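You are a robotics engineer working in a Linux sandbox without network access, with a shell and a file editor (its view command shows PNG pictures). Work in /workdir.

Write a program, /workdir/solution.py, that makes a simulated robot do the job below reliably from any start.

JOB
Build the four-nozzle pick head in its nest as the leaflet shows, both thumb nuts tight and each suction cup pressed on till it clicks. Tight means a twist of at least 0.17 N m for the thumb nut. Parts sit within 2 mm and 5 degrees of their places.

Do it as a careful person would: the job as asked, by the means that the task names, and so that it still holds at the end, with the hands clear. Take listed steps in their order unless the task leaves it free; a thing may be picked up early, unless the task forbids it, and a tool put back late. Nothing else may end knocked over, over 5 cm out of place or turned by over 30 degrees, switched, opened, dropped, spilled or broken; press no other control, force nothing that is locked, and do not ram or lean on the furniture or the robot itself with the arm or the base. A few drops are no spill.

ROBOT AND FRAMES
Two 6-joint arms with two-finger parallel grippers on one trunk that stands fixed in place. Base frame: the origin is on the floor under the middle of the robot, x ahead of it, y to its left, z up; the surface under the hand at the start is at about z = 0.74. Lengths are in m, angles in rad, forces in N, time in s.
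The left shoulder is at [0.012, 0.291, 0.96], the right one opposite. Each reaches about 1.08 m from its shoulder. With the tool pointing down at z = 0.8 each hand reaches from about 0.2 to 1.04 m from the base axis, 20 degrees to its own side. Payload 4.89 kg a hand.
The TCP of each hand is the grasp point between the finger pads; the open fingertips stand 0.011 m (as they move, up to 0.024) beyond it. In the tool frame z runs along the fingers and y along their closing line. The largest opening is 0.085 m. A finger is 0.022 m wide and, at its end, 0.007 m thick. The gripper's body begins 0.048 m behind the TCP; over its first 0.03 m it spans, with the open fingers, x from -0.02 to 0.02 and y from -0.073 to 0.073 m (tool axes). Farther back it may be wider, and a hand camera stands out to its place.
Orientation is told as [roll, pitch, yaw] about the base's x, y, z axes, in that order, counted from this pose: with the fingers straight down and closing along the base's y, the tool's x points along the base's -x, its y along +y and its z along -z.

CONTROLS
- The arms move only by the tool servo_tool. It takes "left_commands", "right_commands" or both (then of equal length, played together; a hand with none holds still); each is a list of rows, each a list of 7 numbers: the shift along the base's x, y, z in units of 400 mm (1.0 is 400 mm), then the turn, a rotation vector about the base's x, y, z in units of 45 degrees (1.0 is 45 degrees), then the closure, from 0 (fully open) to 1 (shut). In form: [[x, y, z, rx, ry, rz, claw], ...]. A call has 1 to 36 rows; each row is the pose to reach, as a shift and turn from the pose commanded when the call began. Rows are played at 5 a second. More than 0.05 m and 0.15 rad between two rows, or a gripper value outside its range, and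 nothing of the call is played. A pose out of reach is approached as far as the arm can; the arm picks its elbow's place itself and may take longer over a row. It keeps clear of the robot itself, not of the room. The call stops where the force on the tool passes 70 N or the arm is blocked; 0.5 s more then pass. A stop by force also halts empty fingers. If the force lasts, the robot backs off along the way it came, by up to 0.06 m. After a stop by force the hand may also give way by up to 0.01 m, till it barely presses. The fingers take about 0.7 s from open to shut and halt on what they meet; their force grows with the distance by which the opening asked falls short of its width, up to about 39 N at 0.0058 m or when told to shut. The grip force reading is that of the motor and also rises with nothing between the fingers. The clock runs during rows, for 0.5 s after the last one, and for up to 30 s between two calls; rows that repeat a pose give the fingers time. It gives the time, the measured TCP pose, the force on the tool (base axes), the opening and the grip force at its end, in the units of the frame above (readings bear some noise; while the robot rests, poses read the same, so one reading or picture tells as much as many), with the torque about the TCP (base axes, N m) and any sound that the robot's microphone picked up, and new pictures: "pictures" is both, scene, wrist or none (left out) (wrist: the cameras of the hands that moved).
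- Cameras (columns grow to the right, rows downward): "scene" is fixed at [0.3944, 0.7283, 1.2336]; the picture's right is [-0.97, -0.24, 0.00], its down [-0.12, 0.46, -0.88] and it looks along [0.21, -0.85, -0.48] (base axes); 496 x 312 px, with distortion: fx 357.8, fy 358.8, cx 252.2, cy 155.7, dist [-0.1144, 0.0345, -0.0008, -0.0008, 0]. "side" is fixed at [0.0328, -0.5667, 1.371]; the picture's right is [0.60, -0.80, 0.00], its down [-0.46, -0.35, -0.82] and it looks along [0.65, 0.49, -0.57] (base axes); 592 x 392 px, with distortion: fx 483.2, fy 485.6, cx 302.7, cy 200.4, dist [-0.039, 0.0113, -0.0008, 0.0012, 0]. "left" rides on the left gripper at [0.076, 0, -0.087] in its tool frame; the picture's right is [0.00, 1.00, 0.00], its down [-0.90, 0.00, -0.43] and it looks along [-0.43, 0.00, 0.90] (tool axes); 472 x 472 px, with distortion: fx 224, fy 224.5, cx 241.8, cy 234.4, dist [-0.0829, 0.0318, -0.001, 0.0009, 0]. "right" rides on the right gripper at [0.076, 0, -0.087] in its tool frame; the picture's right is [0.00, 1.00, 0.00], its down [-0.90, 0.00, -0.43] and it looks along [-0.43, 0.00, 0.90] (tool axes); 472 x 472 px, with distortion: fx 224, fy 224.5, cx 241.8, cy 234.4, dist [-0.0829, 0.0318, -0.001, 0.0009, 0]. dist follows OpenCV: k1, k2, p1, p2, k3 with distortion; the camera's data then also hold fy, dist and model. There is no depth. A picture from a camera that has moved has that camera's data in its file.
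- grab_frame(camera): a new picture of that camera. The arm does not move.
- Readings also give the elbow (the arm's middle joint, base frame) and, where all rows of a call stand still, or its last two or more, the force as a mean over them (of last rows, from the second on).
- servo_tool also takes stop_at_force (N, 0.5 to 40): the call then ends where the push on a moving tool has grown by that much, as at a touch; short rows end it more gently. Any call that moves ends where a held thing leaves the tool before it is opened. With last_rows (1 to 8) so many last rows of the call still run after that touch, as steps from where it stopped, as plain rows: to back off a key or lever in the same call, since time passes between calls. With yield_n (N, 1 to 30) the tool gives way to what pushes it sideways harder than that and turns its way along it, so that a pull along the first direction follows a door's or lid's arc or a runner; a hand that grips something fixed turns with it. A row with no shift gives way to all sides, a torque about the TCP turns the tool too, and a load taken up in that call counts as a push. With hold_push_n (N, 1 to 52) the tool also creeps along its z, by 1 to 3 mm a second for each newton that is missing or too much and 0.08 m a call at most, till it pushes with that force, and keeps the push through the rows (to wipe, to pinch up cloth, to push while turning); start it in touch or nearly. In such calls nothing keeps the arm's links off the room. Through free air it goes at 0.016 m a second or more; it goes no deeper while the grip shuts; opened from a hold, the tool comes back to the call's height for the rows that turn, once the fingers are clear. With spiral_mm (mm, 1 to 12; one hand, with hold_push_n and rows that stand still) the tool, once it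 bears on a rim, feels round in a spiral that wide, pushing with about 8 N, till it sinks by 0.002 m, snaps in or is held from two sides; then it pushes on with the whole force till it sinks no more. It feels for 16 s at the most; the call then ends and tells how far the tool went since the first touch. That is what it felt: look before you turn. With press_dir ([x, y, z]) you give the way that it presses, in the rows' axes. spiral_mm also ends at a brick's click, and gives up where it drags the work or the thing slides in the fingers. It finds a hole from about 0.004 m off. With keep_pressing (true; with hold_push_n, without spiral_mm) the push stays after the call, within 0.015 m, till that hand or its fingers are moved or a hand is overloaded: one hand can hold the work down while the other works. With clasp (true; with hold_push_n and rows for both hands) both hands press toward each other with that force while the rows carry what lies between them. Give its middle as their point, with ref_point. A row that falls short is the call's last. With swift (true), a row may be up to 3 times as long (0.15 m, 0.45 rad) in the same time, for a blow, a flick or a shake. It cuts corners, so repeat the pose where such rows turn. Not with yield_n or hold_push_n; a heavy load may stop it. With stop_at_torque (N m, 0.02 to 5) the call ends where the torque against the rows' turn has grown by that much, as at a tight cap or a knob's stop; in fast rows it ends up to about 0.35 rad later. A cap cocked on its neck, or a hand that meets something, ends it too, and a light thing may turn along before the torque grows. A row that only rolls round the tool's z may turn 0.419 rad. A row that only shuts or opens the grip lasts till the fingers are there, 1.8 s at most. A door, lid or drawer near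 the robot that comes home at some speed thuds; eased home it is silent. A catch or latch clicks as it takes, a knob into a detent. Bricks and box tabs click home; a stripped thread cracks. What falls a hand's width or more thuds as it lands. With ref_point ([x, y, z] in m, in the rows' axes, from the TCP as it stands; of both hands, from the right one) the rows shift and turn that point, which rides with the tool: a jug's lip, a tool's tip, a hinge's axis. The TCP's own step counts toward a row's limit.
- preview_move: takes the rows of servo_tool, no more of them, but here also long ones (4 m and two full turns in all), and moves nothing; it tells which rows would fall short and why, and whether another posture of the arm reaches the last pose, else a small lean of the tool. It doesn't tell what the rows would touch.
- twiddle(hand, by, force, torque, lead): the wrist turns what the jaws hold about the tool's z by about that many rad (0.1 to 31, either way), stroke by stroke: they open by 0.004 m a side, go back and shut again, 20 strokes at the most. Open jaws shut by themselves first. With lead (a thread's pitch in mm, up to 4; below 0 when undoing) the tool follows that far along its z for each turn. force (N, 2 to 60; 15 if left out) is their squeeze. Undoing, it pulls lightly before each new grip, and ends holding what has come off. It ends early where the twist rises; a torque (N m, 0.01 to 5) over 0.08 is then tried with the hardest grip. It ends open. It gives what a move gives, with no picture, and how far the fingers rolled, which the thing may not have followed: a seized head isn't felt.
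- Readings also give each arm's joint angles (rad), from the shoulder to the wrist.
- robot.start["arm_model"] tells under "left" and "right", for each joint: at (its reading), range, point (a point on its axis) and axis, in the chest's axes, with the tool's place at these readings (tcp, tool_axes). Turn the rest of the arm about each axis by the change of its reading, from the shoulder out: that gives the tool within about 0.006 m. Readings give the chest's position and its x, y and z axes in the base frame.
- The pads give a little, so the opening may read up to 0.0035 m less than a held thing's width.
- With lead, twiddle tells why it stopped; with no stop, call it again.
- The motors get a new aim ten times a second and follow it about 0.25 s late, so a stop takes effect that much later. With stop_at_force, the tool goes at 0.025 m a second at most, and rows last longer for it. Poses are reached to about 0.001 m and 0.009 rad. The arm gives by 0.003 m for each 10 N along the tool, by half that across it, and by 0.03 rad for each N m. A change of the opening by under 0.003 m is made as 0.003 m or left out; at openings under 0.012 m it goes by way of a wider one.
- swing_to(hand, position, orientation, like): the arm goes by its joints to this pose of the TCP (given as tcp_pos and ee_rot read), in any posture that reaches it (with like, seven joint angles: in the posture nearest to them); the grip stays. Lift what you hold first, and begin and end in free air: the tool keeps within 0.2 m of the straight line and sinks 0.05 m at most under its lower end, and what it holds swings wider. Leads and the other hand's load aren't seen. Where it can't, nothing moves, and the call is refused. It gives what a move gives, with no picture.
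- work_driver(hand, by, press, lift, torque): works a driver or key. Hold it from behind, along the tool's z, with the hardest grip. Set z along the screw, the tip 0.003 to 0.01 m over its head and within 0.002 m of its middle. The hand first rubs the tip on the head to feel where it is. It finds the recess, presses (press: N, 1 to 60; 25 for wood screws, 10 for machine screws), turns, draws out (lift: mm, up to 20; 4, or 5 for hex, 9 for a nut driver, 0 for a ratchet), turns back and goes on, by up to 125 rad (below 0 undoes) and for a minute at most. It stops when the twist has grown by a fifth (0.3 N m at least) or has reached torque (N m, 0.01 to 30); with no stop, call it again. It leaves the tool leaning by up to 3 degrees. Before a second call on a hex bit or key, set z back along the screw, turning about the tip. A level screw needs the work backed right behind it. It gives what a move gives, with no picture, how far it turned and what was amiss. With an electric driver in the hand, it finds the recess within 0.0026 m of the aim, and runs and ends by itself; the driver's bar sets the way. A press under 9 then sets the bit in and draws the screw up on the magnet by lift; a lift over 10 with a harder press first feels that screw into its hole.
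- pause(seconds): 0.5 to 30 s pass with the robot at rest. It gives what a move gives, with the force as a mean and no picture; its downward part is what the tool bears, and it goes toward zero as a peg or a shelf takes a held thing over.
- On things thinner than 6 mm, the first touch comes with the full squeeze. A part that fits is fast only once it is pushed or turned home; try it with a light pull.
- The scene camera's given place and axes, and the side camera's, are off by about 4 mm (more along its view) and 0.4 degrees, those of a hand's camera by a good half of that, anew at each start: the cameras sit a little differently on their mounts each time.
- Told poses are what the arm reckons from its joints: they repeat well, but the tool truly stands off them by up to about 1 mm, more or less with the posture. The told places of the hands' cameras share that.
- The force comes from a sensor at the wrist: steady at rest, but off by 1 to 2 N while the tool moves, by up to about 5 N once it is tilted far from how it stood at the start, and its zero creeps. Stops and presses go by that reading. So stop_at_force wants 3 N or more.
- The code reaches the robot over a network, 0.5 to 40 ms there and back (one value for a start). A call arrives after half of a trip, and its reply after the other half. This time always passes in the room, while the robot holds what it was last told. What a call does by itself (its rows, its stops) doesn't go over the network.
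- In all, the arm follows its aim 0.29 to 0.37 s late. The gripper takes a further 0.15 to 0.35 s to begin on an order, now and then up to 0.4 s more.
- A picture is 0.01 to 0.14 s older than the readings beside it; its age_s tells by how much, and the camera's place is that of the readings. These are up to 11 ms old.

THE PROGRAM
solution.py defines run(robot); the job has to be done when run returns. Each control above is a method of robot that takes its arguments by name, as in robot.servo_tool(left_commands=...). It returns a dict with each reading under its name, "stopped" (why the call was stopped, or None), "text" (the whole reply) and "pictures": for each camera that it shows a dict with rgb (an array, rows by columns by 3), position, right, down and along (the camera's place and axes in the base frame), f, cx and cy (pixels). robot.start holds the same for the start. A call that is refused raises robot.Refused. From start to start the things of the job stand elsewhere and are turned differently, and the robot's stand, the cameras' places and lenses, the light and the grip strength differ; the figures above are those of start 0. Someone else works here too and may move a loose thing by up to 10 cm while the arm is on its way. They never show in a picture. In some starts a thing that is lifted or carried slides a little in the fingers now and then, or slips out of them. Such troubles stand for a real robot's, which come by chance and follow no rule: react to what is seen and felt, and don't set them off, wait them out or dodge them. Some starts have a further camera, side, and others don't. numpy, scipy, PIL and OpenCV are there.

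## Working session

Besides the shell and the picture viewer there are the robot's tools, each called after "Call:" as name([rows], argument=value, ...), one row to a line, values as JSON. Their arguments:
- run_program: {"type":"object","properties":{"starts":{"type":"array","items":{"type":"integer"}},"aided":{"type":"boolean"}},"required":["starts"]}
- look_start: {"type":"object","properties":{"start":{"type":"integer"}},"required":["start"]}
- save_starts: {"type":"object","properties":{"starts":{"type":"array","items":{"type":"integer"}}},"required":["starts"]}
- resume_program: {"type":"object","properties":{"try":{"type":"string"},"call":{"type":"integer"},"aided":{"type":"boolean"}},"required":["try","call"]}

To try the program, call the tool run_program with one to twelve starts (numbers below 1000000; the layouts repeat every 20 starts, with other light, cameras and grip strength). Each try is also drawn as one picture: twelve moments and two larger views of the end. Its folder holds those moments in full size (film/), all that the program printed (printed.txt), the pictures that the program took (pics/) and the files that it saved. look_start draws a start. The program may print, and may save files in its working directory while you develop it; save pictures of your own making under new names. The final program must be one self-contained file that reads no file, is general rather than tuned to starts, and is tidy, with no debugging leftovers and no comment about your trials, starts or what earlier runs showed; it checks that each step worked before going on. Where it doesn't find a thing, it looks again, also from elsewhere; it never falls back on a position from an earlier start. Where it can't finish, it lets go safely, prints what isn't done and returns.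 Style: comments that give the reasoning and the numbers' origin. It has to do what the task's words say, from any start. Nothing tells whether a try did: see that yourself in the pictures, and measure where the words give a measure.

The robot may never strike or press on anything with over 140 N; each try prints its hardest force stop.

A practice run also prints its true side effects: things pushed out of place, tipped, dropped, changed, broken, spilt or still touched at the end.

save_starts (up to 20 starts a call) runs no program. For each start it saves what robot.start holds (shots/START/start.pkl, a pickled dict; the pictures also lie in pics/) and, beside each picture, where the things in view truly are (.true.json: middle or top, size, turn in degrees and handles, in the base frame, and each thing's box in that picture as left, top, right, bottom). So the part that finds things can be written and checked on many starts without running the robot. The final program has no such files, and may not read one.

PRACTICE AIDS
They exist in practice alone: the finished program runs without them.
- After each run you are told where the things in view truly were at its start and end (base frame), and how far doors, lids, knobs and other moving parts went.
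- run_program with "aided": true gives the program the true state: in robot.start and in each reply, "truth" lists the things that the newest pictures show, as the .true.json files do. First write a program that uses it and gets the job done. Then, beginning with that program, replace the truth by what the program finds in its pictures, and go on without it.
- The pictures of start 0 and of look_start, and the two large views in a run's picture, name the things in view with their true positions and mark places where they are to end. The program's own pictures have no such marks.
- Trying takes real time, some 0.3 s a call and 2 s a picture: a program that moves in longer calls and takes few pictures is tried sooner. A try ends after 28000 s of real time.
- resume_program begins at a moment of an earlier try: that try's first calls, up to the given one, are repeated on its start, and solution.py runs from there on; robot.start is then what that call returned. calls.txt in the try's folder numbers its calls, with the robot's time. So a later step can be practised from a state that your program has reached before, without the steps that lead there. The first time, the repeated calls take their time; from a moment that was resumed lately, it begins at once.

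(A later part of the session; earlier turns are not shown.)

```bash
cd /workdir && cat src/70_survey.py src/dev_hook.py main_dev.py devlib.py
```

```text
# ---------------------------------------------------------------- looking round

PARTS = {"bush": 4, "shaft": 4, "sleeve": 2, "nut": 2, "black cup": 2, "blue cup": 2}
FLAT_PARTS = ("shaft rack", "rack", "block", "bar")


class Watcher:
    """Moves the hands about and keeps the scene up to date from their cameras."""

    def __init__(self, robot):
        self.link = Link(robot)
        self.arms = [Arm(self.link, "left"), Arm(self.link, "right")]
        self.scene = Scene()
        self.area = None                    # the low and high corners of where the parts can be

    def arms_for(self, point):
        """Both arms, the nearer first; one that is out already saves parking it."""
        return sorted(self.arms, key=lambda arm: np.linalg.norm(point - arm.base) + 0.1 * self.parked(arm))

    def parked(self, arm):
        return arm.aim[0][1] * arm.sign > 0.54 and arm.aim[0][0] < 0.4

    def park(self, arm):
        if not self.parked(arm):
            arm.play(self.scene.route(arm, (np.array([0.36, 0.56 * arm.sign, 0.98]), tool_axes(0.0))))

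    def go(self, arm, pose, load=None):
        """Takes a hand to a pose, with the other one out of its way."""
        self.park(self.arms[arm is self.arms[0]])
        stopped = arm.play(self.scene.route(arm, pose, load))
        if stopped:
            raise Setback(f"the {arm.side} hand was stopped: {stopped}")

    def within_reach(self, arm, pose):
        """A pose for a picture, raised over what stands there and drawn toward the shoulder as needed."""
        pos, axes = pose
        while arm.posture(pos, axes)[0] < 0.02 and np.linalg.norm((pos - arm.base)[:2]) > 0.5:
            pos = pos + 0.01 * unit((arm.base - pos) * [1, 1, 0])
        if self.scene.leaflet:
            points = pos + hand_points(round(arm.gap * 1000), False)[0] @ axes.T
            pos = pos + UP * self.scene.lift_needed(points, self.scene.solids(pos, 0.13), 0.02)
        return pos, axes

    def peer(self, arm, point, height, back, side=0.0, tilt=0.0):
        """A view of a point from `back` before it; `side` swings the camera round it from the shoulder's side."""
        yaw = np.arctan2(*(point - arm.base)[1::-1]) + side
        self.go(arm, self.within_reach(arm, camera_at(point + UP * height - back * heading(yaw), yaw, tilt)))
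        return look(arm)

    def look_down(self, places):
        """A view from each hand, with its camera at these places."""
        move_both(self.arms, [self.within_reach(arm, camera_at(place, 0.0)) for arm, place in zip(self.arms, places)])
        return [look(arm) for arm in self.arms]

    def sweep(self, middle, height=1.02):
        """Sixteen views, two at a time, of the bench round the nest."""
        views, pairs = [], [(0.33, -0.11), (0.11, -0.33)]
        for ahead in (0.10, -0.03, -0.16, -0.27):
            for pair in pairs:
                views += self.look_down([[middle[0] + ahead, np.clip(middle[1], -0.08, 0.08) + y, height] for y in pair])
            pairs.reverse()
        return views

    def open_bench(self, points):
        """Leaves out the leaflet, whose drawings have the parts' colours."""
        x, y, _ = np.moveaxis(self.scene.leaflet.local(points), -1, 0)
        return (y < -0.004) | (np.abs(x) > 0.225 + 0.6 * y)

    def survey(self):
        """Finds the nest from high up and the rest from 0.28 m over the bench, and calibrates the
        cameras on the flat things."""
        scene = self.scene
        views = self.look_down([[0.60, 0.16, 1.12], [0.60, -0.16, 1.12]])
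        x, y, _ = find_flat("nest", views, (0.4, -0.4), (0.9, 0.4), []).pos
        views += self.sweep((x, y))
        self.area = np.array([x - 0.38, -0.56]), np.array([x + 0.24, 0.52])
        nest = find_flat("nest", views, (x - 0.1, y - 0.25), (x + 0.1, y + 0.25), [])
        scene.things, scene.leaflet = [nest], find_leaflet(views, nest)
        for kind in ("rack", "rack", "block", "bar"):
            scene.things.append(find_flat(kind, views, *self.area, scene.things, self.open_bench))
        max(scene.all("rack"), key=lambda t: t.pos[1]).kind = "shaft rack"
        nest.pos = nest.world([0, 0.002, 0])
        # Till the stock is taken, the hands keep clear of where the shafts may stand.
        scene.things += self.empty_holes()
        for arm in self.arms[::-1]:
            # Turning the hand about the nest tells a shift of the camera from one of the arm.
            outward = np.arctan2(*(nest.pos - arm.base)[1::-1])
            views += [self.peer(arm, nest.pos, 0.22, back, side, tilt) for back, side, tilt in
                      ((0.05, -1.7, 0.0), (0.12, -outward, -0.35), (0.0, -outward, 0.2), (0.05, 1.7, 0.0))]
        scene.things = scene.fixtures()
        calibrate(self.arms, scene.things, views)
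        self.take_stock(views, *self.area)
        scene.note_strangers(Mosaic(views, 0.01, (x - 0.38, -0.7), (x + 0.3, 0.6)))

    def complete_stock(self):
        """Makes sure of every part before the block covers the nest, where a dark one may hide."""
        for attempt in (1, 2, 3):
            for thing in self.scene.loose(*PARTS):
                if thing.in_doubt and thing.score < SURE:
                    self.inspect(thing)
            lacking = [kind for kind in (*PARTS, *FLAT_PARTS) if self.missing(kind)]
            if not lacking or attempt == 3:
                return
            self.search_all(attempt, lacking[0])

    def missing(self, kind):
        return PARTS.get(kind, 1) - len(self.scene.all(kind))

    def take_stock(self, views, low, high, sought=None):
        """Brings the loose things of an area up to date: drops what the views don't bear out, and
        looks there for all that is missing, with more pains for the kind that is sought."""
        scene = self.scene
        for thing in scene.loose(*PARTS, *FLAT_PARTS):
            inside = np.all((low < thing.middle[:2]) & (thing.middle[:2] < high))
            if inside and self.confirm(thing, best_views(views, thing.middle)) < 0.45:
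                scene.things.remove(thing)
        for kind in FLAT_PARTS:
            if self.missing(kind):
                thing = settle(kind, views, low - 0.06, high + 0.06, scene, self.open_bench)
                if thing.score > 0.45:
                    scene.things.append(thing)
        for shaft in self.empty_holes():
            if self.missing("shaft") and self.confirm(shaft, best_views(views, shaft.middle)) > 0.45:
                scene.things.append(shaft)
        wanted = {kind: self.missing(kind) for kind in PARTS}
        if any(wanted.values()):
            scene.things += find_parts(wanted, views, low, high, scene, self.open_bench, sought)

    def empty_holes(self):
        """A shaft for each hole of the rack that none is known to stand in."""
        holes = [Thing("shaft", rack.world(hole), racked=True) for rack in self.scene.all("shaft rack") for hole in RACK_HOLES]
        return [hole for hole in holes if all(np.linalg.norm(hole.pos - t.pos) > 0.01 for t in self.scene.all("shaft"))]

    def around(self, thing):
        """The solids that may hide a thing."""
        others = [t for t in self.scene.things if t.kind != thing.kind or np.linalg.norm(t.middle - thing.middle) > 0.006]
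        return solids_near(others, thing.middle, 0.08 if thing.round else 0.15)

    def confirm(self, thing, views, reaches=(4, 3, 2, 1.5)):
        """Mends a thing's place from fresh views and rates it there."""
        solids = self.around(thing)
        # A shaft's place follows better from its rack than from its own glinting outline.
        if not thing.racked:
            refine(thing, views, solids, FLAT if thing.lying or not thing.round else SLIDE, reaches)
        thing.score = rate(thing, views, solids)
        return thing.score

    def inspect(self, thing):
        """Takes a close look from two sides at a part that has fallen or is in doubt, and puts what
        it shows in the part's stead."""
        arm = self.arms_for(thing.middle)[0]
        views = [self.peer(arm, thing.middle, 0.15, 0.035, side) for side in (-0.9, 0.9)]
        self.scene.things.remove(thing)
        if thing.kind == "shaft" and thing.lying:
            found = identify_shaft(thing.middle, thing.course, views, self.scene.fixtures())
        else:
            found = identify([thing.kind], thing.middle, views, self.scene.fixtures(), first=thing)
        log('inspect', thing.kind, found.pos, found.axis, found.score)
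        # Only the job's own parts are to be expected on its fixtures, where they also stand out less.
        on_fixture = distance_to(solids_near(self.scene.fixtures(), found.middle, 0.05), found.middle * [1, 1, 0]) < 0.01
        if found.score < (0.33 if on_fixture else 0.45 if found.kind == "shaft" else 0.55):
            self.scene.refuted.append(thing.middle)
            return
        if found.kind == "bush" and not groove_on_top(found, views):
            found = found.flipped()
        found.views = views
        self.scene.things.append(found)

    def search(self, place, sought):
        """Looks again round a place; what is moved or falls stays within about 0.1 m."""
        arm = self.arms_for(place)[0]
        place = np.append(place[:2], BENCH)
        views = [self.peer(arm, place + 0.07 * heading(angle), 0.25, 0.03) for angle in np.pi * np.array([0.25, 0.75, 1.25, 1.75])]
        self.take_stock(views, place[:2] - 0.15, place[:2] + 0.15, sought)

    def search_all(self, attempt, sought):
        """Looks over the whole bench, from other places at each attempt and farther afield."""
        for arm in self.arms:
            self.park(arm)
        views = self.sweep(self.scene.one("nest").pos[:2] + 0.04 * heading(2.1 * attempt)[:2], 1.02 + 0.02 * attempt)
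        self.take_stock(views, self.area[0] - 0.03 * attempt, self.area[1] + 0.03 * attempt, sought)


# ---- development only
import pickle, time, os, sys, glob
class Logged:
    def __init__(s, robot):
        global LG; LG = s
        s._r = robot; s.start = robot.start; s.Refused = robot.Refused; s.n = 0
        s.f = open('log.pkl', 'wb'); pickle.dump(('start', {}, robot.start), s.f)
    def __getattr__(s, name):
        def f(**kw):
            o = getattr(s._r, name)(**kw); s.n += 1
            pickle.dump((name, kw, o), s.f); s.f.flush()
            return o
        return f
def show(a, tag=''):
    o = a.link.reply
    print('%-8s #%d' % (tag, a.link.robot.n), 'p', (a.pos * 1000).round(1), 'F', a.force.round(1), 'T', a.read('wrist_torque').round(2), 'gap %.1f' % (a.gap * 1000), a.read('gripper_force'), o['stopped'] or '', o.get('sound') or '')
def keep(job):
    d = dict(arms=[{k: v for k, v in a.__dict__.items() if k != 'link'} for a in job.arms], area=job.area,
             things=[dict(t.__dict__, views=[]) for t in job.scene.things], leaflet=job.scene.leaflet.__dict__, strange=job.scene.strange)
    pickle.dump(d, open('state_%d.pkl' % job.link.robot.n, 'wb')); return job.link.robot.n
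def restore(job, run, n):
    d = pickle.load(open('/workdir/runs/%s/state_%d.pkl' % (run, n), 'rb'))
    for a, x in zip(job.arms, d['arms']): a.__dict__.update(x)
    def mk(x):
        t = Thing(x['kind'], x['pos']); t.__dict__.update(x); return t
    job.area = d['area']; job.scene.things = [mk(x) for x in d['things']]; job.scene.leaflet = mk(d['leaflet']); job.scene.strange = d['strange']
    job.link.robot.n = n
np.set_printoptions(suppress=True, linewidth=170, precision=4)

LG = None
def log(*a):
    def f(x):
        if isinstance(x, np.ndarray): return '[' + ' '.join('%.3f' % v if np.abs(x).max() < 1.05 and False else '%.4g' % round(v, 3) for v in x) + ']'
        if isinstance(x, (float, np.floating)): return '%.3g' % x
        return str(x).replace('\n', ' / ').replace("; the commanded pose now lies on the row's line, as far along as the tool got", '').replace('the force on the tool changed by as much as was asked', 'touch')[:260]
    with open('dev.txt', 'a') as o: o.write('#%d %.0fs ' % (LG.n if LG else 0, time.process_time()) + ' '.join(map(f, a)) + '\n')
_print = print
def print(*a, **k):
    _print(*a, **k)
    if LG: log('PRINT', *a)
def sabotage(job, chances, seed):
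    rng = np.random.default_rng(seed); route = job.scene.route; count = {}
    def go(arm, pose, load=None):
        if load is not None and rng.random() < chances.get(load.kind, 0) and count.get(load.kind, 0) < chances.get('max', 2):
            count[load.kind] = count.get(load.kind, 0) + 1
            job.park(job.arms[arm is job.arms[0]])
            poses = route(arm, pose, load); k = rng.integers(2, len(poses) + 1)
            arm.play(poses[:k]); arm.set_gap(arm.gap + 0.014); arm.stay(3)
            log('SABOTAGE', load.kind, k, len(poses), arm.pos)
            arm.set_gap(0.0)
            if arm.gap > 0.004: log('still held', arm.gap)
            raise Setback('sabotage')
        return Builder.go(job, arm, pose, load)
    job.go = go
def work(job, first=0):
    for k, step in list(enumerate(STEPS))[first:]:
        log('==== STEP', k, step[0], keep(job))
        if not job.fit(*step):
            return STEPS[k:]
    return []
def run(robot):
    job = Builder(Logged(robot)); start = int(re.findall(r'start(\d+)', os.getcwd())[0])
    if 1000 <= start < 2000: sabotage(job, {'block': .7, 'bar': .7, 'shaft': .4, 'nut': .4, 'blue cup': .4, 'black cup': .3, 'bush': .15, 'sleeve': .3, 'max': 2}, start)
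    job.survey()
    log('survey', *['%s %.2f' % (t.kind[:3], t.score) for t in job.scene.things])
    job.complete_stock()
    left = work(job)
    job.withdraw()
    print('left', len(left), 'cpu %.0f' % time.process_time(), 'clock', job.link.reply['clock'])
import pickle,numpy as np,cv2,glob,json,types,os
def load(run):
    g=glob.glob(f'/workdir/runs/{run}/log.pkl') or glob.glob(f'/workdir/runs/{run}*/log.pkl')
    f=open(g[0],'rb');L=[]
    try:
        while 1:L.append(pickle.load(f))
    except (EOFError,pickle.UnpicklingError): pass
    return L
def lib():
    m=types.ModuleType('sol')
    for f in sorted(glob.glob('/workdir/src/[0-9]*.py')): exec(compile(open(f).read(),f,'exec'),m.__dict__)
    return m
def replay(S,run,upto=None):
    """-> link, arms, views rebuilt from a log"""
    L=load(run); rob=types.SimpleNamespace(start=L[0][2]); link=S.Link(rob)
    arms={s:S.Arm(link,s) for s in('left','right')}; views=[]
    for i,(n,kw,o) in enumerate(L[1:upto],1):
        if 'clock' in o: link.reply=o
        if n=='grab_frame' and kw['camera'] in arms:
            v=S.View(arms[kw['camera']],o['pictures'][kw['camera']]); v.call=i; views.append(v)
    for v in views: v.refresh()
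    return link,arms,views
def truth(s):
    th={}
    for f in glob.glob(f'/workdir/shots/{s%20}/pics/*.true.json'):
        for t in json.load(open(f))['things']: th[(t['name'],tuple(t['centre']))]=t
    return [th[k] for k in sorted(th)]
def tile(ims,cols):
    h=max(i.shape[0] for i in ims);w=max(i.shape[1] for i in ims)
    ims=[i if i.ndim==3 else np.dstack([i]*3) for i in ims]
    ims=[cv2.copyMakeBorder(np.clip(i,0,255).astype('u1'),0,h-i.shape[0]+2,0,w-i.shape[1]+2,0) for i in ims]
    while len(ims)%cols: ims.append(np.zeros_like(ims[0]))
    return np.vstack([np.hstack(ims[i:i+cols]) for i in range(0,len(ims),cols)])
def save(name,rgb): cv2.imwrite('/workdir/v/'+name,np.clip(rgb,0,255).astype('u1')[...,::-1])
np.set_printoptions(suppress=True,linewidth=170,precision=4)
def scene(S,s):
    link,arms,views=replay(S,f'006_start{s}'); th,cal=pickle.load(open(f'/workdir/v/cal{s}.pkl','rb'))
    for a,(m,o) in zip(arms.values(),cal): a.mount,a.offset=m,o
    for v in views: v.refresh()
    return link,arms,views,[S.Thing(*t) for t in th]
def crop(S,v,c,h=0.03,n=200,things=()):
    u=v.project(c); k=v.scale(c)*h*2/n
    M=np.array([[k,0,u[0]-k*n/2],[0,k,u[1]-k*n/2]])
    im=cv2.warpAffine(v.rgb.astype('f4'),M,(n,n),flags=cv2.INTER_CUBIC|cv2.WARP_INVERSE_MAP); im=np.clip(im*150/np.median(v.rgb[...,1][v.clear>0]),0,255).astype('u1').copy()
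    for t in things:
        for p in (v.project(t.outline(v)[0])-u)/k+n/2: cv2.circle(im,(int(p[0]*16),int(p[1]*16)),12,(0,255,0),-1,cv2.LINE_AA,4)
    return im
def at(S,run,call):
    """job as it was at the last saved state before call, plus view(c) for the log's pictures"""
    L=load(run); d=f'/workdir/runs/{run}'
    n=max(k for k in (int(f.split('_')[-1][:-4]) for f in glob.glob(d+'/state_*.pkl')) if k<=call)
    st=pickle.load(open(f'{d}/state_{n}.pkl','rb')); S.log=lambda *a:None; S.keep=lambda j:0
    job=S.Builder(types.SimpleNamespace(start=L[0][2]))
    for a,x in zip(job.arms,st['arms']): a.__dict__.update(x)
    def mk(x):
        t=S.Thing(x['kind'],x['pos']); t.racked=x['kind']=='shaft' and x['axes'][2,2]>.96 and not x['fitted']; t.__dict__.update(x); return t
    job.area=st['area']; job.scene.things=[mk(x) for x in st['things']]; job.scene.leaflet=mk(st['leaflet']); job.scene.strange=st['strange']
    def view(c):
        k=c
        while 'clock' not in L[k][2]: k-=1
        job.link.reply=L[k][2]; cam=L[c][1]['camera']; v=S.View(job.arms[cam=='right'],L[c][2]['pictures'][cam]); v.call=c; return v
    def views(lo,hi): return [view(c) for c in range(lo,min(hi+1,len(L))) if L[c][0]=='grab_frame']
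    return job,views,L
class Rob:
    def __init__(s,run):
        s.f=open(f'/workdir/runs/{run}/log.pkl','rb'); s.start=pickle.load(s.f)[2]
    def __getattr__(s,n):
        def f(**kw):
            m,k,o=pickle.load(s.f); assert m==n,(m,n); return o
        return f
def surveyed(S,run):
    """job after calibration (before the parts are sought) and the survey's views"""
    S.log=lambda *a:None; job=S.Builder(Rob(run)); got=[]
    class Stop(Exception): pass
    def ts(views,*a): got.append(views); raise Stop
    job.take_stock=ts
    try: job.survey()
    except Stop: pass
    del job.take_stock
    return job,got[0]
def save_case(name,job,views,**extra):
    d=dict(things=[dict(t.__dict__,views=[]) for t in job.scene.things],leaflet=job.scene.leaflet.__dict__,strange=job.scene.strange,area=job.area,
           arms=[{k:v for k,v in a.__dict__.items() if k!='link'} for a in job.arms],start={k:v for k,v in job.link.robot.start.items() if k not in('pictures','truth')},
           views=[dict({k:x for k,x in v.__dict__.items() if k not in('arm','logs')},clear=v.clear.astype('u1')) for v in views],extra=extra)
    pickle.dump(d,open(f'/workdir/cases/{name}.pkl','wb'))
def case(S,name):
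    st=pickle.load(open(f'/workdir/cases/{name}.pkl','rb')); S.log=lambda *a:None
    job=S.Builder(types.SimpleNamespace(start=st['start']))
    for a,x in zip(job.arms,st['arms']): a.__dict__.update(x)
    def mk(x):
        t=S.Thing(x['kind'],x['pos']); t.racked=x['kind']=='shaft' and x['axes'][2,2]>.96 and not x['fitted']; t.__dict__.update(x); return t
    job.area=st['area']; job.scene.things=[mk(x) for x in st['things']]; job.scene.leaflet=mk(st['leaflet']); job.scene.strange=st['strange']
    vs=[]
    for x in st['views']:
        v=S.View.__new__(S.View); v.__dict__.update(x); v.clear=v.clear.astype('f4'); v.read_colours(); vs.append(v)
    return job,vs,st['extra']
def cases(pat): return sorted(os.path.basename(f)[:-4] for f in glob.glob(f'/workdir/cases/{pat}.pkl'))
```

```bash
cd /workdir && cat src/80_job.py
```

```text
# ---------------------------------------------------------------- building the pick head

# The leaflet's steps in their order: the part, its place along the block and the height of its foot
# above the block's. Place 1 is at the left as seen from the nest's label.
STEPS = ([("block", 0.0, 0.0)] + [("bush", x, 0.010) for x in PITCHES] + [("shaft", x, 0.014) for x in PITCHES]
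         + [("sleeve", x, 0.024) for x in STUDS] + [("bar", 0.0, 0.058)] + [("nut", x, 0.066) for x in STUDS]
         + [("black cup", x, 0.0705) for x in PITCHES[::2]] + [("blue cup", x, 0.0705) for x in PITCHES[1::2]])
NEST_FLOOR = 0.010
TOUCH = 5.0                 # N: well above the force sensor's error in motion
SLIP = 0.008                # a part may hang this much lower in the fingers than it was taken
CUP_PUSH = 20.0             # N: a cup snaps on at 10 to 14
NUT_TORQUE = 0.25           # N m: the 0.17 asked for, with a margin
THREAD, CHAMFER = 0.0064, 0.0016    # a nut sinks over its stud's chamfer, then runs down the thread
DOWN = [0.0, 0.0, -1.0]
FASTENED = ("nut", "black cup", "blue cup")

# Where to feel for a hole, as shift and twist. The chamfers catch about 1 mm, so the rings overlap.
TAPS = ([(np.zeros(3), 0.0)] * 2 + [(0.0012 * heading(a), 0.0) for a in np.radians([0, 180, 60, 240, 120, 300])]
        + [(np.zeros(3), twist) for twist in (0.012, -0.012)]
        + [(0.0022 * heading(a), 0.0) for a in np.radians([30, 90, 150, 210, 270, 330])])


class Builder(Watcher):
    """Fits the parts one by one, and mends what goes wrong on the way."""

    def __init__(self, robot):
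        super().__init__(robot)
        self.under_way = None               # the move that is begun and not yet checked

    # ---- taking a part

    def pick(self, move):
        arm, thing, (pos, axes) = move.arm, move.thing, move.grip
        self.under_way = move
        arm.set_gap(move.opening)
        out, tips = way_out(axes), pos + axes[:, 2] * tip_reach(move.width)
        body = np.vstack(thing.hulls()[:None if thing.round else 1]) - tips
        depth = np.max(body[np.abs(body @ axes[:, 0]) < 0.04] @ out) + abs(axes[:, 0] @ out) * PAD
        self.go(arm, (pos + out * (depth + 0.012), axes))
        # A last look from just above, as someone may have moved it meanwhile.
        view, planned = look(arm), thing.copy()
        if len(visible_outline(thing, view, self.around(thing))[0]) > 20:
            self.confirm(thing, [view] + thing.views)
            seen = self.confirm(thing.copy(), [view], ())
            log('hover', thing.kind, arm.side, (thing.middle - planned.middle) * 1000, seen)
            if seen < min(0.3, 0.5 * planned.score) or np.linalg.norm(thing.middle - planned.middle) > 0.004:
                raise Setback(f"the {thing.kind} is not where it was")
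        pos, axes = carried((pos, axes), planned, thing)
        arm.move(pos, axes, stop_at_force=TOUCH)
        if arm.pos[2] > pos[2] + 0.002:
            raise Setback(f"the fingers met something at the {thing.kind}")
        arm.set_gap(0.0)
        log('grip', thing.kind, (arm.pos - pos) * 1000, arm.gap * 1000)
        # The pads give up to 3.5 mm, and a cup's rubber gives too.
        if not move.width - 0.0055 < arm.gap < move.width + 0.003:
            if arm.gap < 0.002:
                self.scene.things.remove(thing)
                self.scene.refuted.append(thing.middle)
            self.let_go(move)
            raise Setback(f"the fingers missed the {thing.kind}")
        # The jaws centre the part between them; along the pads it stays where it stood.
        move.load.pos += (pos - arm.pos) @ axes * [1, 0, 1]
        self.scene.things.remove(thing)

    def holding(self, move):
        return move.arm.closure == 1 and move.arm.gap > 0.55 * move.width

    def check_held(self, move):
        if not self.holding(move):
            raise Setback(f"the {move.load.kind} slipped out of the fingers")

    # ---- leaving it

    def deliver(self, move):
        arm, target = move.arm, move.target
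        entry = GRIPS[target.kind][3] if target.fitted else RACK_DEPTH * target.racked
        self.go(arm, (move.release[0] + UP * (entry + 0.012), move.axes), move.load)
        self.check_held(move)
        if target.fitted and target.kind == "nut":
            self.lower(move, CHAMFER, THREAD)
            self.screw_on(move)
        elif target.fitted and "cup" in target.kind:
            self.press_on(move)
        else:
            self.lower(move, entry)
        self.let_go(move)
        self.check_placed(move)
        self.under_way = None

    def tap(self, move, taps, height=0.0):
        """Lowers the part till it bears, at one place after another round its own. Yields each time
        how far it still is from `height` above its seat."""
        arm, (seat, axes) = move.arm, move.release
        for k, (shift, twist) in enumerate(taps):
            place, turned = seat + shift + UP * (height - 0.003), turn(UP * twist) @ axes
            lifted = arm.aim[0] + UP * 0.003
            across = [(lifted, arm.aim_axes)] + [(np.append(place[:2], lifted[2]), turned)] * 2
            arm.play(across * (k > 0) + [(place, turned)], free=False, stop_at_force=TOUCH)
            log('tap', (arm.pos - seat) * 1000, arm.force, arm.link.reply['stopped'])
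            self.check_held(move)
            yield arm.pos[2] - seat[2] - height

    def lower(self, move, entry, height=0.0):
        """Lets the part sink by `entry` into its hole, or stands it on the bench. As it may have slid
        in the fingers, it also counts as in where it sinks below the rim felt beside that place."""
        rim = entry
        for short in self.tap(move, TAPS if entry else TAPS[:1], height):
            if short < SLIP and (short < rim - 0.45 * entry or not entry):
                return
            rim = max(rim, short)
        if not move.target.fitted:
            self.scene.avoid(move.target.middle)
        raise Setback(f"the {move.load.kind} did not go home")

    def press_on(self, move):
        """Presses a cup over its shaft's tip till it is heard to snap."""
        arm = move.arm
        for _ in self.tap(move, TAPS[:8]):
            arm.stay(8, hold_push_n=CUP_PUSH, press_dir=DOWN)
            log('press', (arm.pos - move.release[0]) * 1000, arm.force, self.link.heard("snap"), self.link.reply['stopped'])
            snapped = self.link.heard("snap", "click")
            arm.shift(UP * (0.001 if snapped else 0.004), free=False)
            if snapped:
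                return
        raise Setback(f"the {move.load.kind} did not click")

    def twiddle(self, arm, **options):
        """Returns how far the fingers rolled and what was told."""
        text = self.link.call("twiddle", hand=arm.side, force=15, **options)["text"]
        arm.take_over()
        log('twiddle', arm.pos * 1000, arm.gap, text[text.find('fingers rolled'):])
        return float((re.findall(r"fingers rolled: (-?[\d.]+)", text) or [0])[0]), text

    def screw_on(self, move):
        """Runs the nut down its 1 mm thread, which takes about 38 rad, and tightens it."""
        arm, seat = move.arm, move.release[0]
        total, tight = 0.0, False
        while total < 90 and not tight:
            rolled, text = self.twiddle(arm, by=20, torque=NUT_TORQUE, lead=1.0)
            total, tight = total + max(rolled, 1.0), "rose to the torque" in text
            if "hold nothing" in text:
                raise Setback("the nut fell off its stud")
            if not tight:
                # 5 mm above the plain grip the pads still cover the knurl and sweep over the next shaft.
                arm.move(seat + UP * 0.005, free=False, stop_at_force=TOUCH)
        if tight and total > 28:
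            return
        # It bound early or never took the thread: undo it, which ends with the nut in the fingers.
        for _ in range(5):
            self.twiddle(arm, by=-20, torque=2 * NUT_TORQUE, lead=-1.0)
            if arm.gap < move.width + 0.003:
                arm.set_gap(0.0)
                break
        raise Setback("the nut did not run down and come tight")

    def let_go(self, move):
        if move.arm.closure == 1:
            move.arm.set_gap(max(move.opening, move.arm.gap + 0.005))

    def check_placed(self, move):
        """Lifts the hand off the part and makes sure from a picture that it is where it belongs. Nuts
        and cups have proved that already, by the torque and the snap."""
        arm, target = move.arm, move.target
        lift = max(target.round * (target.solids()[:, 6].max() + 0.03 - arm.aim[0][2]), 0.03)
        arm.shift(way_out(move.axes) * lift, 0.6)
        self.scene.things.append(target)
        if not target.fitted:
            there = self.confirm(target, [look(arm)]) > 0.45
            log('placed', target.kind, target.pos, target.score)
        elif target.kind in FASTENED:
            there = True
        else:
            view = look(arm)
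            if target.kind in ("block", "bush", "shaft"):
                self.follow_block(view, 1.0 if target.kind == "block" else 0.5)
            there = self.rise_of(target, [view]) == 0
        if not there:
            self.scene.things.remove(target)
            raise Setback(f"the {target.kind} is not plain to see in its place")

    def follow_block(self, view, share):
        """The block has some play in the nest, and the arm stands up to 1 mm off its readings, so the
        head's place is kept up to date from the views taken right over it."""
        block, head = self.scene.one("block"), [t for t in self.scene.things if t.fitted]
        shift = np.clip(refine(block.copy(), [view], self.around(block), SLIDE).pos - block.pos, -0.001, 0.001)
        log('follow', shift * 1000)
        for thing in head:
            thing.pos = thing.pos + share * shift

    def rise_of(self, part, views):
        """How far above its seat the views show a part, or None if they don't show it."""
        solids = self.around(part)
        rises = np.arange(0.004 * (part.kind in FASTENED), GRIPS[part.kind][3] + 0.002, 0.002)
        scores = np.array([rate(part.copy(UP * rise), views, solids) for rise in rises])
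        log('seated', part.kind, np.round(scores, 2)[:10])
        # A slim part looks much the same a little higher, so the seat has the benefit of the doubt.
        best = np.argmax(scores - 0.15 * (rises > 0))
        return rises[best] if scores[best] > 0.4 else None

    # ---- getting parts ready

    def plan(self, things, targets, lay=False):
        """A move of any of these things: a roomy one if there is one, else a tight one."""
        for need in (0.004, 0.0012):
            for thing in things:
                move = plan_move(self.scene, self.arms_for((2 * thing.middle + targets[0].pos) / 3), thing, targets, lay, need)
                if move:
                    return move
        return None

    def places_for(self, thing, lay=False):
        return self.empty_holes() if thing.kind == "shaft" and not lay else free_places(self.scene, self.arms, thing)

    def set_aside(self, thing, spared=()):
        """Gets a thing one move nearer to standing free: stands it on a free place, or lays it there,
        or takes away its nearest neighbour, or pushes it clear."""
        if thing.in_doubt:
            return self.inspect(thing)
        for lay in [False] * (thing.kind != "shaft" or thing.ready) + [True] * (thing.round and not thing.upright):
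            places = self.places_for(thing, lay)
            move = places and self.plan([thing], places, lay)
            if move:
                log('ASIDE', thing.kind, thing.pos, thing.axis, '->', move.target.pos, move.target.axis)
                self.pick(move)
                return self.deliver(move)
        near = self.near(thing, 0.04, spared)
        if near:
            return self.set_aside(near[0], (*spared, thing))
        return self.shove(spared[0] if spared else thing)

    def shove(self, thing):
        plan = plan_shove(self.scene, self.arms_for(thing.middle), thing)
        if plan:
            arm, start, end = plan
            log('SHOVE', thing.kind, thing.middle, start[0], end[0])
            arm.set_gap(0.0)
            self.go(arm, (start[0] + UP * 0.03, start[1]))
            if not arm.move(*start, stop_at_force=TOUCH):
                arm.move(*end, stop_at_force=2 * TOUCH)
            arm.shift(0.003 * unit(start[0] - end[0]))
        self.scene.things.remove(thing)
        self.search(thing.middle, thing.kind)
        raise Setback(f"there was no room to take the {thing.kind}")

    def near(self, thing, margin, spared=()):
        """The loose small parts within a margin of a thing's footprint, nearest first."""
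        rows = [(distance_to(thing.solids(), t.corners() * [1, 1, 0]).min(), t) for t in self.scene.loose(*ROUND)
                if t is not thing and t not in spared and not t.racked]
        return [t for distance, t in sorted(rows, key=lambda row: row[0]) if distance < margin]

    def advance(self, goal):
        """Does the next thing toward having a part fitted at a goal."""
        parts = sorted(self.scene.loose(goal.kind),
                       key=lambda t: (t.in_doubt, not t.upright, np.linalg.norm(t.middle - goal.pos)))
        riders = [t for t in self.near(parts[0], -0.002) if not goal.round and t.foothold()[2] > parts[0].middle[2]]
        in_the_way = self.near(goal, 0.004) + riders
        if in_the_way:
            return self.set_aside(in_the_way[0])
        move = self.plan([t for t in parts if t.ready and not t.in_doubt], [goal])
        if not move:
            return self.set_aside(parts[0])
        self.pick(move)
        return self.deliver(move)

    # ---- mending

    def put_down(self, move):
        """Leaves what the hand still holds on a free place. Returns whether that was possible."""
        yaw = np.arctan2(*-move.axes[1::-1, 0])
        for targets in (self.places_for(move.thing), free_places(self.scene, self.arms, move.thing)):
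            if find_release(self.scene, move, yaw, targets, 0.002):
                self.deliver(move)
                return True
        return False

    def find_at_seat(self, arm, part):
        """Looks from two sides whether a part is in its place after all, or stands on top of it."""
        rise = self.rise_of(part, [self.peer(arm, part.middle, 0.13, 0.09, side) for side in (-0.6, 0.6)])
        if rise is not None:
            part.fitted, part.pos, part.score = rise == 0, part.pos + UP * rise, 1.0
            self.scene.things.append(part)
        return rise is not None

    def recover(self, move):
        """After a setback: frees the hand, then looks where it went wrong, and all over if need be."""
        if self.holding(move) and self.put_down(move):
            return
        self.let_go(move)
        arm, kind, place = move.arm, move.load.kind, move.arm.pos
        over_seat = move.target.fitted and np.linalg.norm((place - move.release[0])[:2]) < 0.03
        if not (over_seat and self.missing(kind) and self.find_at_seat(arm, move.target)):
            # The hand stops some way past where it lost the part.
            back = move.grip[0] - place
            self.search(place + unit(back) * min(0.07, np.linalg.norm(back) / 2), kind)
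        self.under_way = None
        if self.missing(kind):
            self.search_all(0, kind)

    def fit(self, kind, x, z):
        """Carries out one step of the leaflet. Returns whether it is done."""
        nest, setbacks, sweeps = self.scene.one("nest"), 0, 0
        for _ in range(50):
            foot = nest.world(UP * NEST_FLOOR) if kind == "block" else self.scene.one("block").pos
            goal = Thing(kind, foot + nest.axes @ [x, 0, z], nest.axes, fitted=True)
            if any(t.fitted and np.linalg.norm(t.pos - goal.pos) < 0.005 for t in self.scene.all(kind)):
                return True
            if setbacks > 8 or (sweeps == 3 and not self.under_way and not self.scene.loose(kind)):
                break
            try:
                if self.under_way:
                    self.recover(self.under_way)
                elif self.scene.loose(kind):
                    self.advance(goal)
                else:
                    sweeps += 1
                    self.search_all(sweeps, kind)
            except Setback as setback:
                print(f"{setback}; trying again")
                setbacks += 1
        return False

    def withdraw(self):
        for arm in self.arms:
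            self.park(arm)
```

```bash
cd /workdir && cat t8.py; echo ------; cat t15.py; echo ------; cat t28.py; echo ----; cat t16.py; ls cases; ls runs | tr '\n' ' '; df -h /workdir | tail -1
```

```text
# offline planner test: walk through the job on the surveyed scenes with ideal execution
from devlib import *
import sys,time
S=lib(); S.log=lambda *a:None; S.keep=lambda j:0
for s in map(int,sys.argv[1:]):
    link,arms,views,known=scene(S,s); leaf=known.pop()
    job=S.Builder(link.robot); job.link=link; job.arms=list(arms.values()); sc=job.scene; sc.leaflet=leaf; sc.things=known
    x=known[0].pos[0]; job.area=np.array([x-0.38,-0.56]),np.array([x+0.24,0.52])
    t0=time.time(); job.take_stock(views,*job.area); sc.note_strangers(S.Mosaic(views,S.BENCH+0.01,(x-0.38,-0.7),(x+0.3,0.6))); t1=time.time()
    out=[]
    def insp(t): t.views=[1]
    def pick(m): sc.things.remove(m.thing)
    def deliver(m):
        m.target.score=1; sc.things.append(m.target); t1=np.degrees(np.arcsin(-m.grip[1][2,0])); t2=np.degrees(np.arcsin(-m.axes[2,0]))
        out.append('%s%s:%s%s%s'%('' if m.target.fitted else '*',m.thing.kind[:3],m.arm.side[0],'(%d>%d%s)'%(round(t1),round(t2),'' if m.target.upright else ' lay w%d'%(m.width*1000)) if abs(t1)+abs(t2)>1 or not m.target.upright else '','!' if m.opening-m.width<0.008 else ''))
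    def search(*a): raise SystemExit('search '+str(out))
    job.inspect,job.pick,job.deliver,job.search,job.search_all=insp,pick,deliver,search,search
    try: r=[k for k,st in enumerate(S.STEPS) if not job.fit(*st)]
    except SystemExit as e: r=e
    print(s,len(sc.things),'%.0f+%.0fs'%(t1-t0,time.time()-t1),r,' '.join(out))
------
# replays a run's log through the present code as far as the survey; reports memory and what it finds
from devlib import *
import sys,time,resource
S=lib(); S.log=lambda *a:None
class Rob:
    def __init__(s,run):
        s.f=open(f'/workdir/runs/{run}/log.pkl','rb'); s.start=pickle.load(s.f)[2]
    def __getattr__(s,n):
        def f(**kw):
            m,k,o=pickle.load(s.f); assert m==n,(m,n); return o
        return f
for run in sys.argv[1:]:
    t=time.process_time(); job=S.Builder(Rob(run)); job.survey()
    print(run,'%.0fs %dMB'%(time.process_time()-t,resource.getrusage(0).ru_maxrss/1024),' '.join('%s%s%.2f'%(t.kind[:3],'~'*int(not t.upright),t.score) for t in job.scene.things))
------
from devlib import *
import time,sys
S=lib()
for n in cases(sys.argv[1]):
    job,vs,x=case(S,n); p=x['place']; sc=job.scene; t=time.process_time(); kind=x['kind']
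    if kind=='block': sc.things.remove(sc.one('block'))
    old=list(sc.things); PARTS=dict(S.PARTS)
    job.missing=lambda k:(S.PARTS.get(k,1)-len(sc.all(k))) if k==kind or k not in('shaft','nut','blue cup','bar') else 0
    job.take_stock(vs,p[:2]-.15,p[:2]+.15,kind)
    key=kind.split()[-1]; tr=[y for y in x['after'] if key in y['name'].split()[-1] and np.abs(np.array(y['centre'])[:2]-p[:2]).max()<.16]
    out=[]
    for th in sc.things:
        if th not in old:
            mid=th.middle if th.kind!='block' else th.world([0,0,.037])
            d,y=min([(np.linalg.norm(mid-y['centre']),y['tilt']) for y in tr] or [(1,0)])
            out.append('%s %.2f t%.0f'%(th.kind,th.score,np.degrees(np.arccos(th.axis[2])))+('*%.1f/%d'%(d*1000,y) if d<.015 else ' FALSE' if th.kind==kind!='nut' else ' ?'))
    print(n,[(y['tilt']) for y in x['new']],' | '.join(out),'lost',[t.kind for t in old if t not in sc.things],'%.1fs'%(time.process_time()-t))
----
# every drop: hand place, where things truly went
from devlib import *
import re,sys
for run in sys.argv[1:]:
    L=load(run); lines=open(f'runs/{run}/dev.txt').read().split('\n'); kind=None
    def tr(lo,hi):
        d={}
        for c in range(lo,min(hi,len(L))):
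            t=L[c][2].get('truth')
            if L[c][0]=='grab_frame' and isinstance(t,list):
                for x in t: d[x.get('id') or (x['name'],tuple(np.round(x['centre'],2)))]=x
        return list(d.values())
    for i,l in enumerate(lines):
        m=re.match(r'#(\d+) \d+s hover (.*?) (left|right)',l)
        if m: kind,side,c0=m[2],m[3],int(m[1])
        m=re.match(r'#(\d+) \d+s PRINT (sabotage|.*left the tool|.*slipped)',l)
        if m:
            c=int(m[1]); p=np.array(L[c][2][side+'_tcp_pos']); p0=np.array(L[c0-1][2][side+'_tcp_pos'])
            before=tr(max(c-60,0),c); after=tr(c,c+16); key={'block':'block','bar':'bar'}.get(kind,kind.split()[-1])
            new=[x for x in after if key in x['name'] and np.hypot(*(np.array(x['centre'])-p)[:2])<0.2]
            new=[x for x in new if all(np.linalg.norm(np.subtract(x['centre'],y['centre']))>0.002 for y in before if y['name']==x['name'])] or new
            new=sorted(new,key=lambda x:np.hypot(*(np.array(x['centre'])-p)[:2]))[:1]
            print(run[4:],c,kind,'SAB' if 'sab' in m[2] else re.findall(r'row \d+',l),'z%.0f went %.0f'%(p[2]*1000-740,1000*np.hypot(*(p-p0)[:2])),[(x['centre'],'d%.0f'%(1000*np.hypot(*(np.array(x['centre'])-p)[:2])),x.get('tilt')) for x in new])
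print(L[60][2].get('truth') and L[60][2]['truth'][0], [o['truth'][0] for n,k,o in L[1:6] if n=='grab_frame'][0])
bar_41_139.pkl
bar_44_142.pkl
bar_47_142.pkl
bar_52_142.pkl
bar_56_142.pkl
bar_57_139.pkl
bar_58_130.pkl
bar_65_143.pkl
block_41_153.pkl
block_44_156.pkl
block_47_156.pkl
block_52_156.pkl
block_56_156.pkl
block_58_144.pkl
block_65_157.pkl
bluecup_41_125.pkl
bluecup_44_127.pkl
bluecup_47_127.pkl
bluecup_52_128.pkl
bluecup_56_128.pkl
bluecup_57_125.pkl
bluecup_58_116.pkl
bluecup_65_129.pkl
nut_41_111.pkl
nut_44_113.pkl
nut_47_111.pkl
nut_52_113.pkl
nut_56_114.pkl
nut_57_111.pkl
nut_65_115.pkl
shaft_41_055.pkl
shaft_41_069.pkl
shaft_41_083.pkl
shaft_41_097.pkl
shaft_44_055.pkl
shaft_44_069.pkl
shaft_44_083.pkl
shaft_44_097.pkl
shaft_47_055.pkl
shaft_47_069.pkl
shaft_47_083.pkl
shaft_47_097.pkl
shaft_52_055.pkl
shaft_52_069.pkl
shaft_52_083.pkl
shaft_52_097.pkl
shaft_56_055.pkl
shaft_56_069.pkl
shaft_56_083.pkl
shaft_56_097.pkl
shaft_57_055.pkl
shaft_57_069.pkl
shaft_57_083.pkl
shaft_57_097.pkl
shaft_58_055.pkl
shaft_58_069.pkl
shaft_58_083.pkl
shaft_58_097.pkl
shaft_65_055.pkl
shaft_65_070.pkl
shaft_65_084.pkl
shaft_65_098.pkl
002_start0 003_start0 004_start0 005_start0 006_start0 006_start1 006_start11 006_start14 006_start15 006_start16 006_start2 006_start3 006_start4 006_start5 006_start6 006_start8 007_start9 008_start9 009_start9 010_start9 011_start9 012_start9 013_start0 013_start1 013_start15 013_start9 014_start1009 014_start1011 014_start1012 014_start1017 014_start1018 014_start1019 014_start22 014_start27 014_start30 014_start33 014_start35 014_start36 015_start41 015_start44 015_start47 015_start52 015_start56 015_start57 015_start58 015_start65 /dev/vda        252G  4.3G   77G   6% /
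```

```bash
cd /workdir && sed -i 's/S.BENCH+0.01/0.01/' t8.py && export OMP_NUM_THREADS=1 OPENBLAS_NUM_THREADS=1 && (python3 t8.py 0 1 2 3 4 5 > v/o1.txt 2>&1 & python3 t8.py 6 8 11 14 15 16 > v/o2.txt 2>&1; wait); cat v/o1.txt v/o2.txt
```

```text
0 21 7+2s [] *bus:r(0>0 lay w26) *bus:l(-44>44) blo:r bus:r bus:l bus:l *bus:r(37>-53) bus:l sha:l sha:l sha:l sha:l sle:r sle:r bar:r nut:r nut:r bla:r bla:r blu:r blu:r!
1 21 8+4s [] *bla:l blo:l bus:l bus:l *bus:l(-1>1 lay w16) *bus:l(-45>45) bus:l *bus:r(-45>45) bus:r sha:l sha:l sha:l sha:l sle:l sle:r bar:l nut:l nut:r bla:l bla:r blu:r *blu:r(1>-1 lay w16) *blu:r(-45>45) blu:r
2 21 6+1s [] blo:l bus:l bus:l bus:l bus:l sha:l sha:l sha:l sha:l sle:r sle:r bar:r nut:r nut:r bla:r *bla:l(40>-40) bla:l blu:l blu:l
3 21 6+2s [] blo:l bus:l bus:l bus:l *bus:r(-8>-8 lay w16) *bus:r(-45>45) bus:r sha:l sha:l sha:l sha:l sle:r *sle:l(-2>2 lay w14) *sle:r(45>-45) sle:r *bla:r bar:r nut:l nut:r bla:r bla:r blu:r blu:r
4 21 16+3s [] *bus:l blo:l bus:l bus:l bus:l *bus:l(-47>47) bus:r sha:l sha:l sha:l sha:l sle:r sle:r bar:l nut:r nut:r bla:r bla:r blu:r! *blu:r(1>-1 lay w16) *blu:r(-45>45) blu:r
5 21 11+1s [] *bus:r blo:r bus:r bus:r bus:r bus:l sha:l sha:l sha:l sha:l sle:r *sle:l(45>-45) sle:r bar:r nut:r nut:r bla:r bla:l blu:r blu:r
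6 21 18+2s [] *nut:r blo:r bus:l bus:r bus:l *bus:r(37>-53) bus:l sha:l sha:l sha:l sha:l sle:r sle:r bar:l nut:r nut:r bla:r! bla:r blu:r blu:r
8 21 28+1s [] *nut:l blo:r bus:l bus:l bus:l *bus:l(36>-52) bus:l sha:l sha:l sha:l sha:l sle:l sle:r *bla:l bar:l nut:l nut:r bla:l bla:r blu:r blu:r
11 21 6+1s [] blo:l bus:l bus:l bus:r bus:l sha:l sha:l sha:l sha:l sle:l sle:l bar:l nut:l nut:r bla:r bla:r blu:l blu:r
14 21 5+1s [] *bla:l *bus:r(-45>45) blo:r bus:l bus:l bus:r bus:l sha:l sha:l sha:l sha:l sle:l sle:r bar:l nut:r nut:r bla:l bla:r blu:l blu:r
15 21 8+3s [] blo:l bus:l bus:l bus:l *bus:r(0>0 lay w16) *bus:r(45>-45) bus:r sha:l sha:l sha:l sha:l sle:l sle:r bar:r nut:r *nut:l(23>-23) nut:r bla:r bla:r blu:r *blu:r(35>-51) blu:l
16 21 8+2s [] blo:r bus:r bus:l bus:l bus:l sha:l sha:l sha:l sha:l sle:r sle:r bar:r nut:r *nut:r(24>-24) nut:r bla:r bla:r blu:r blu:r
```

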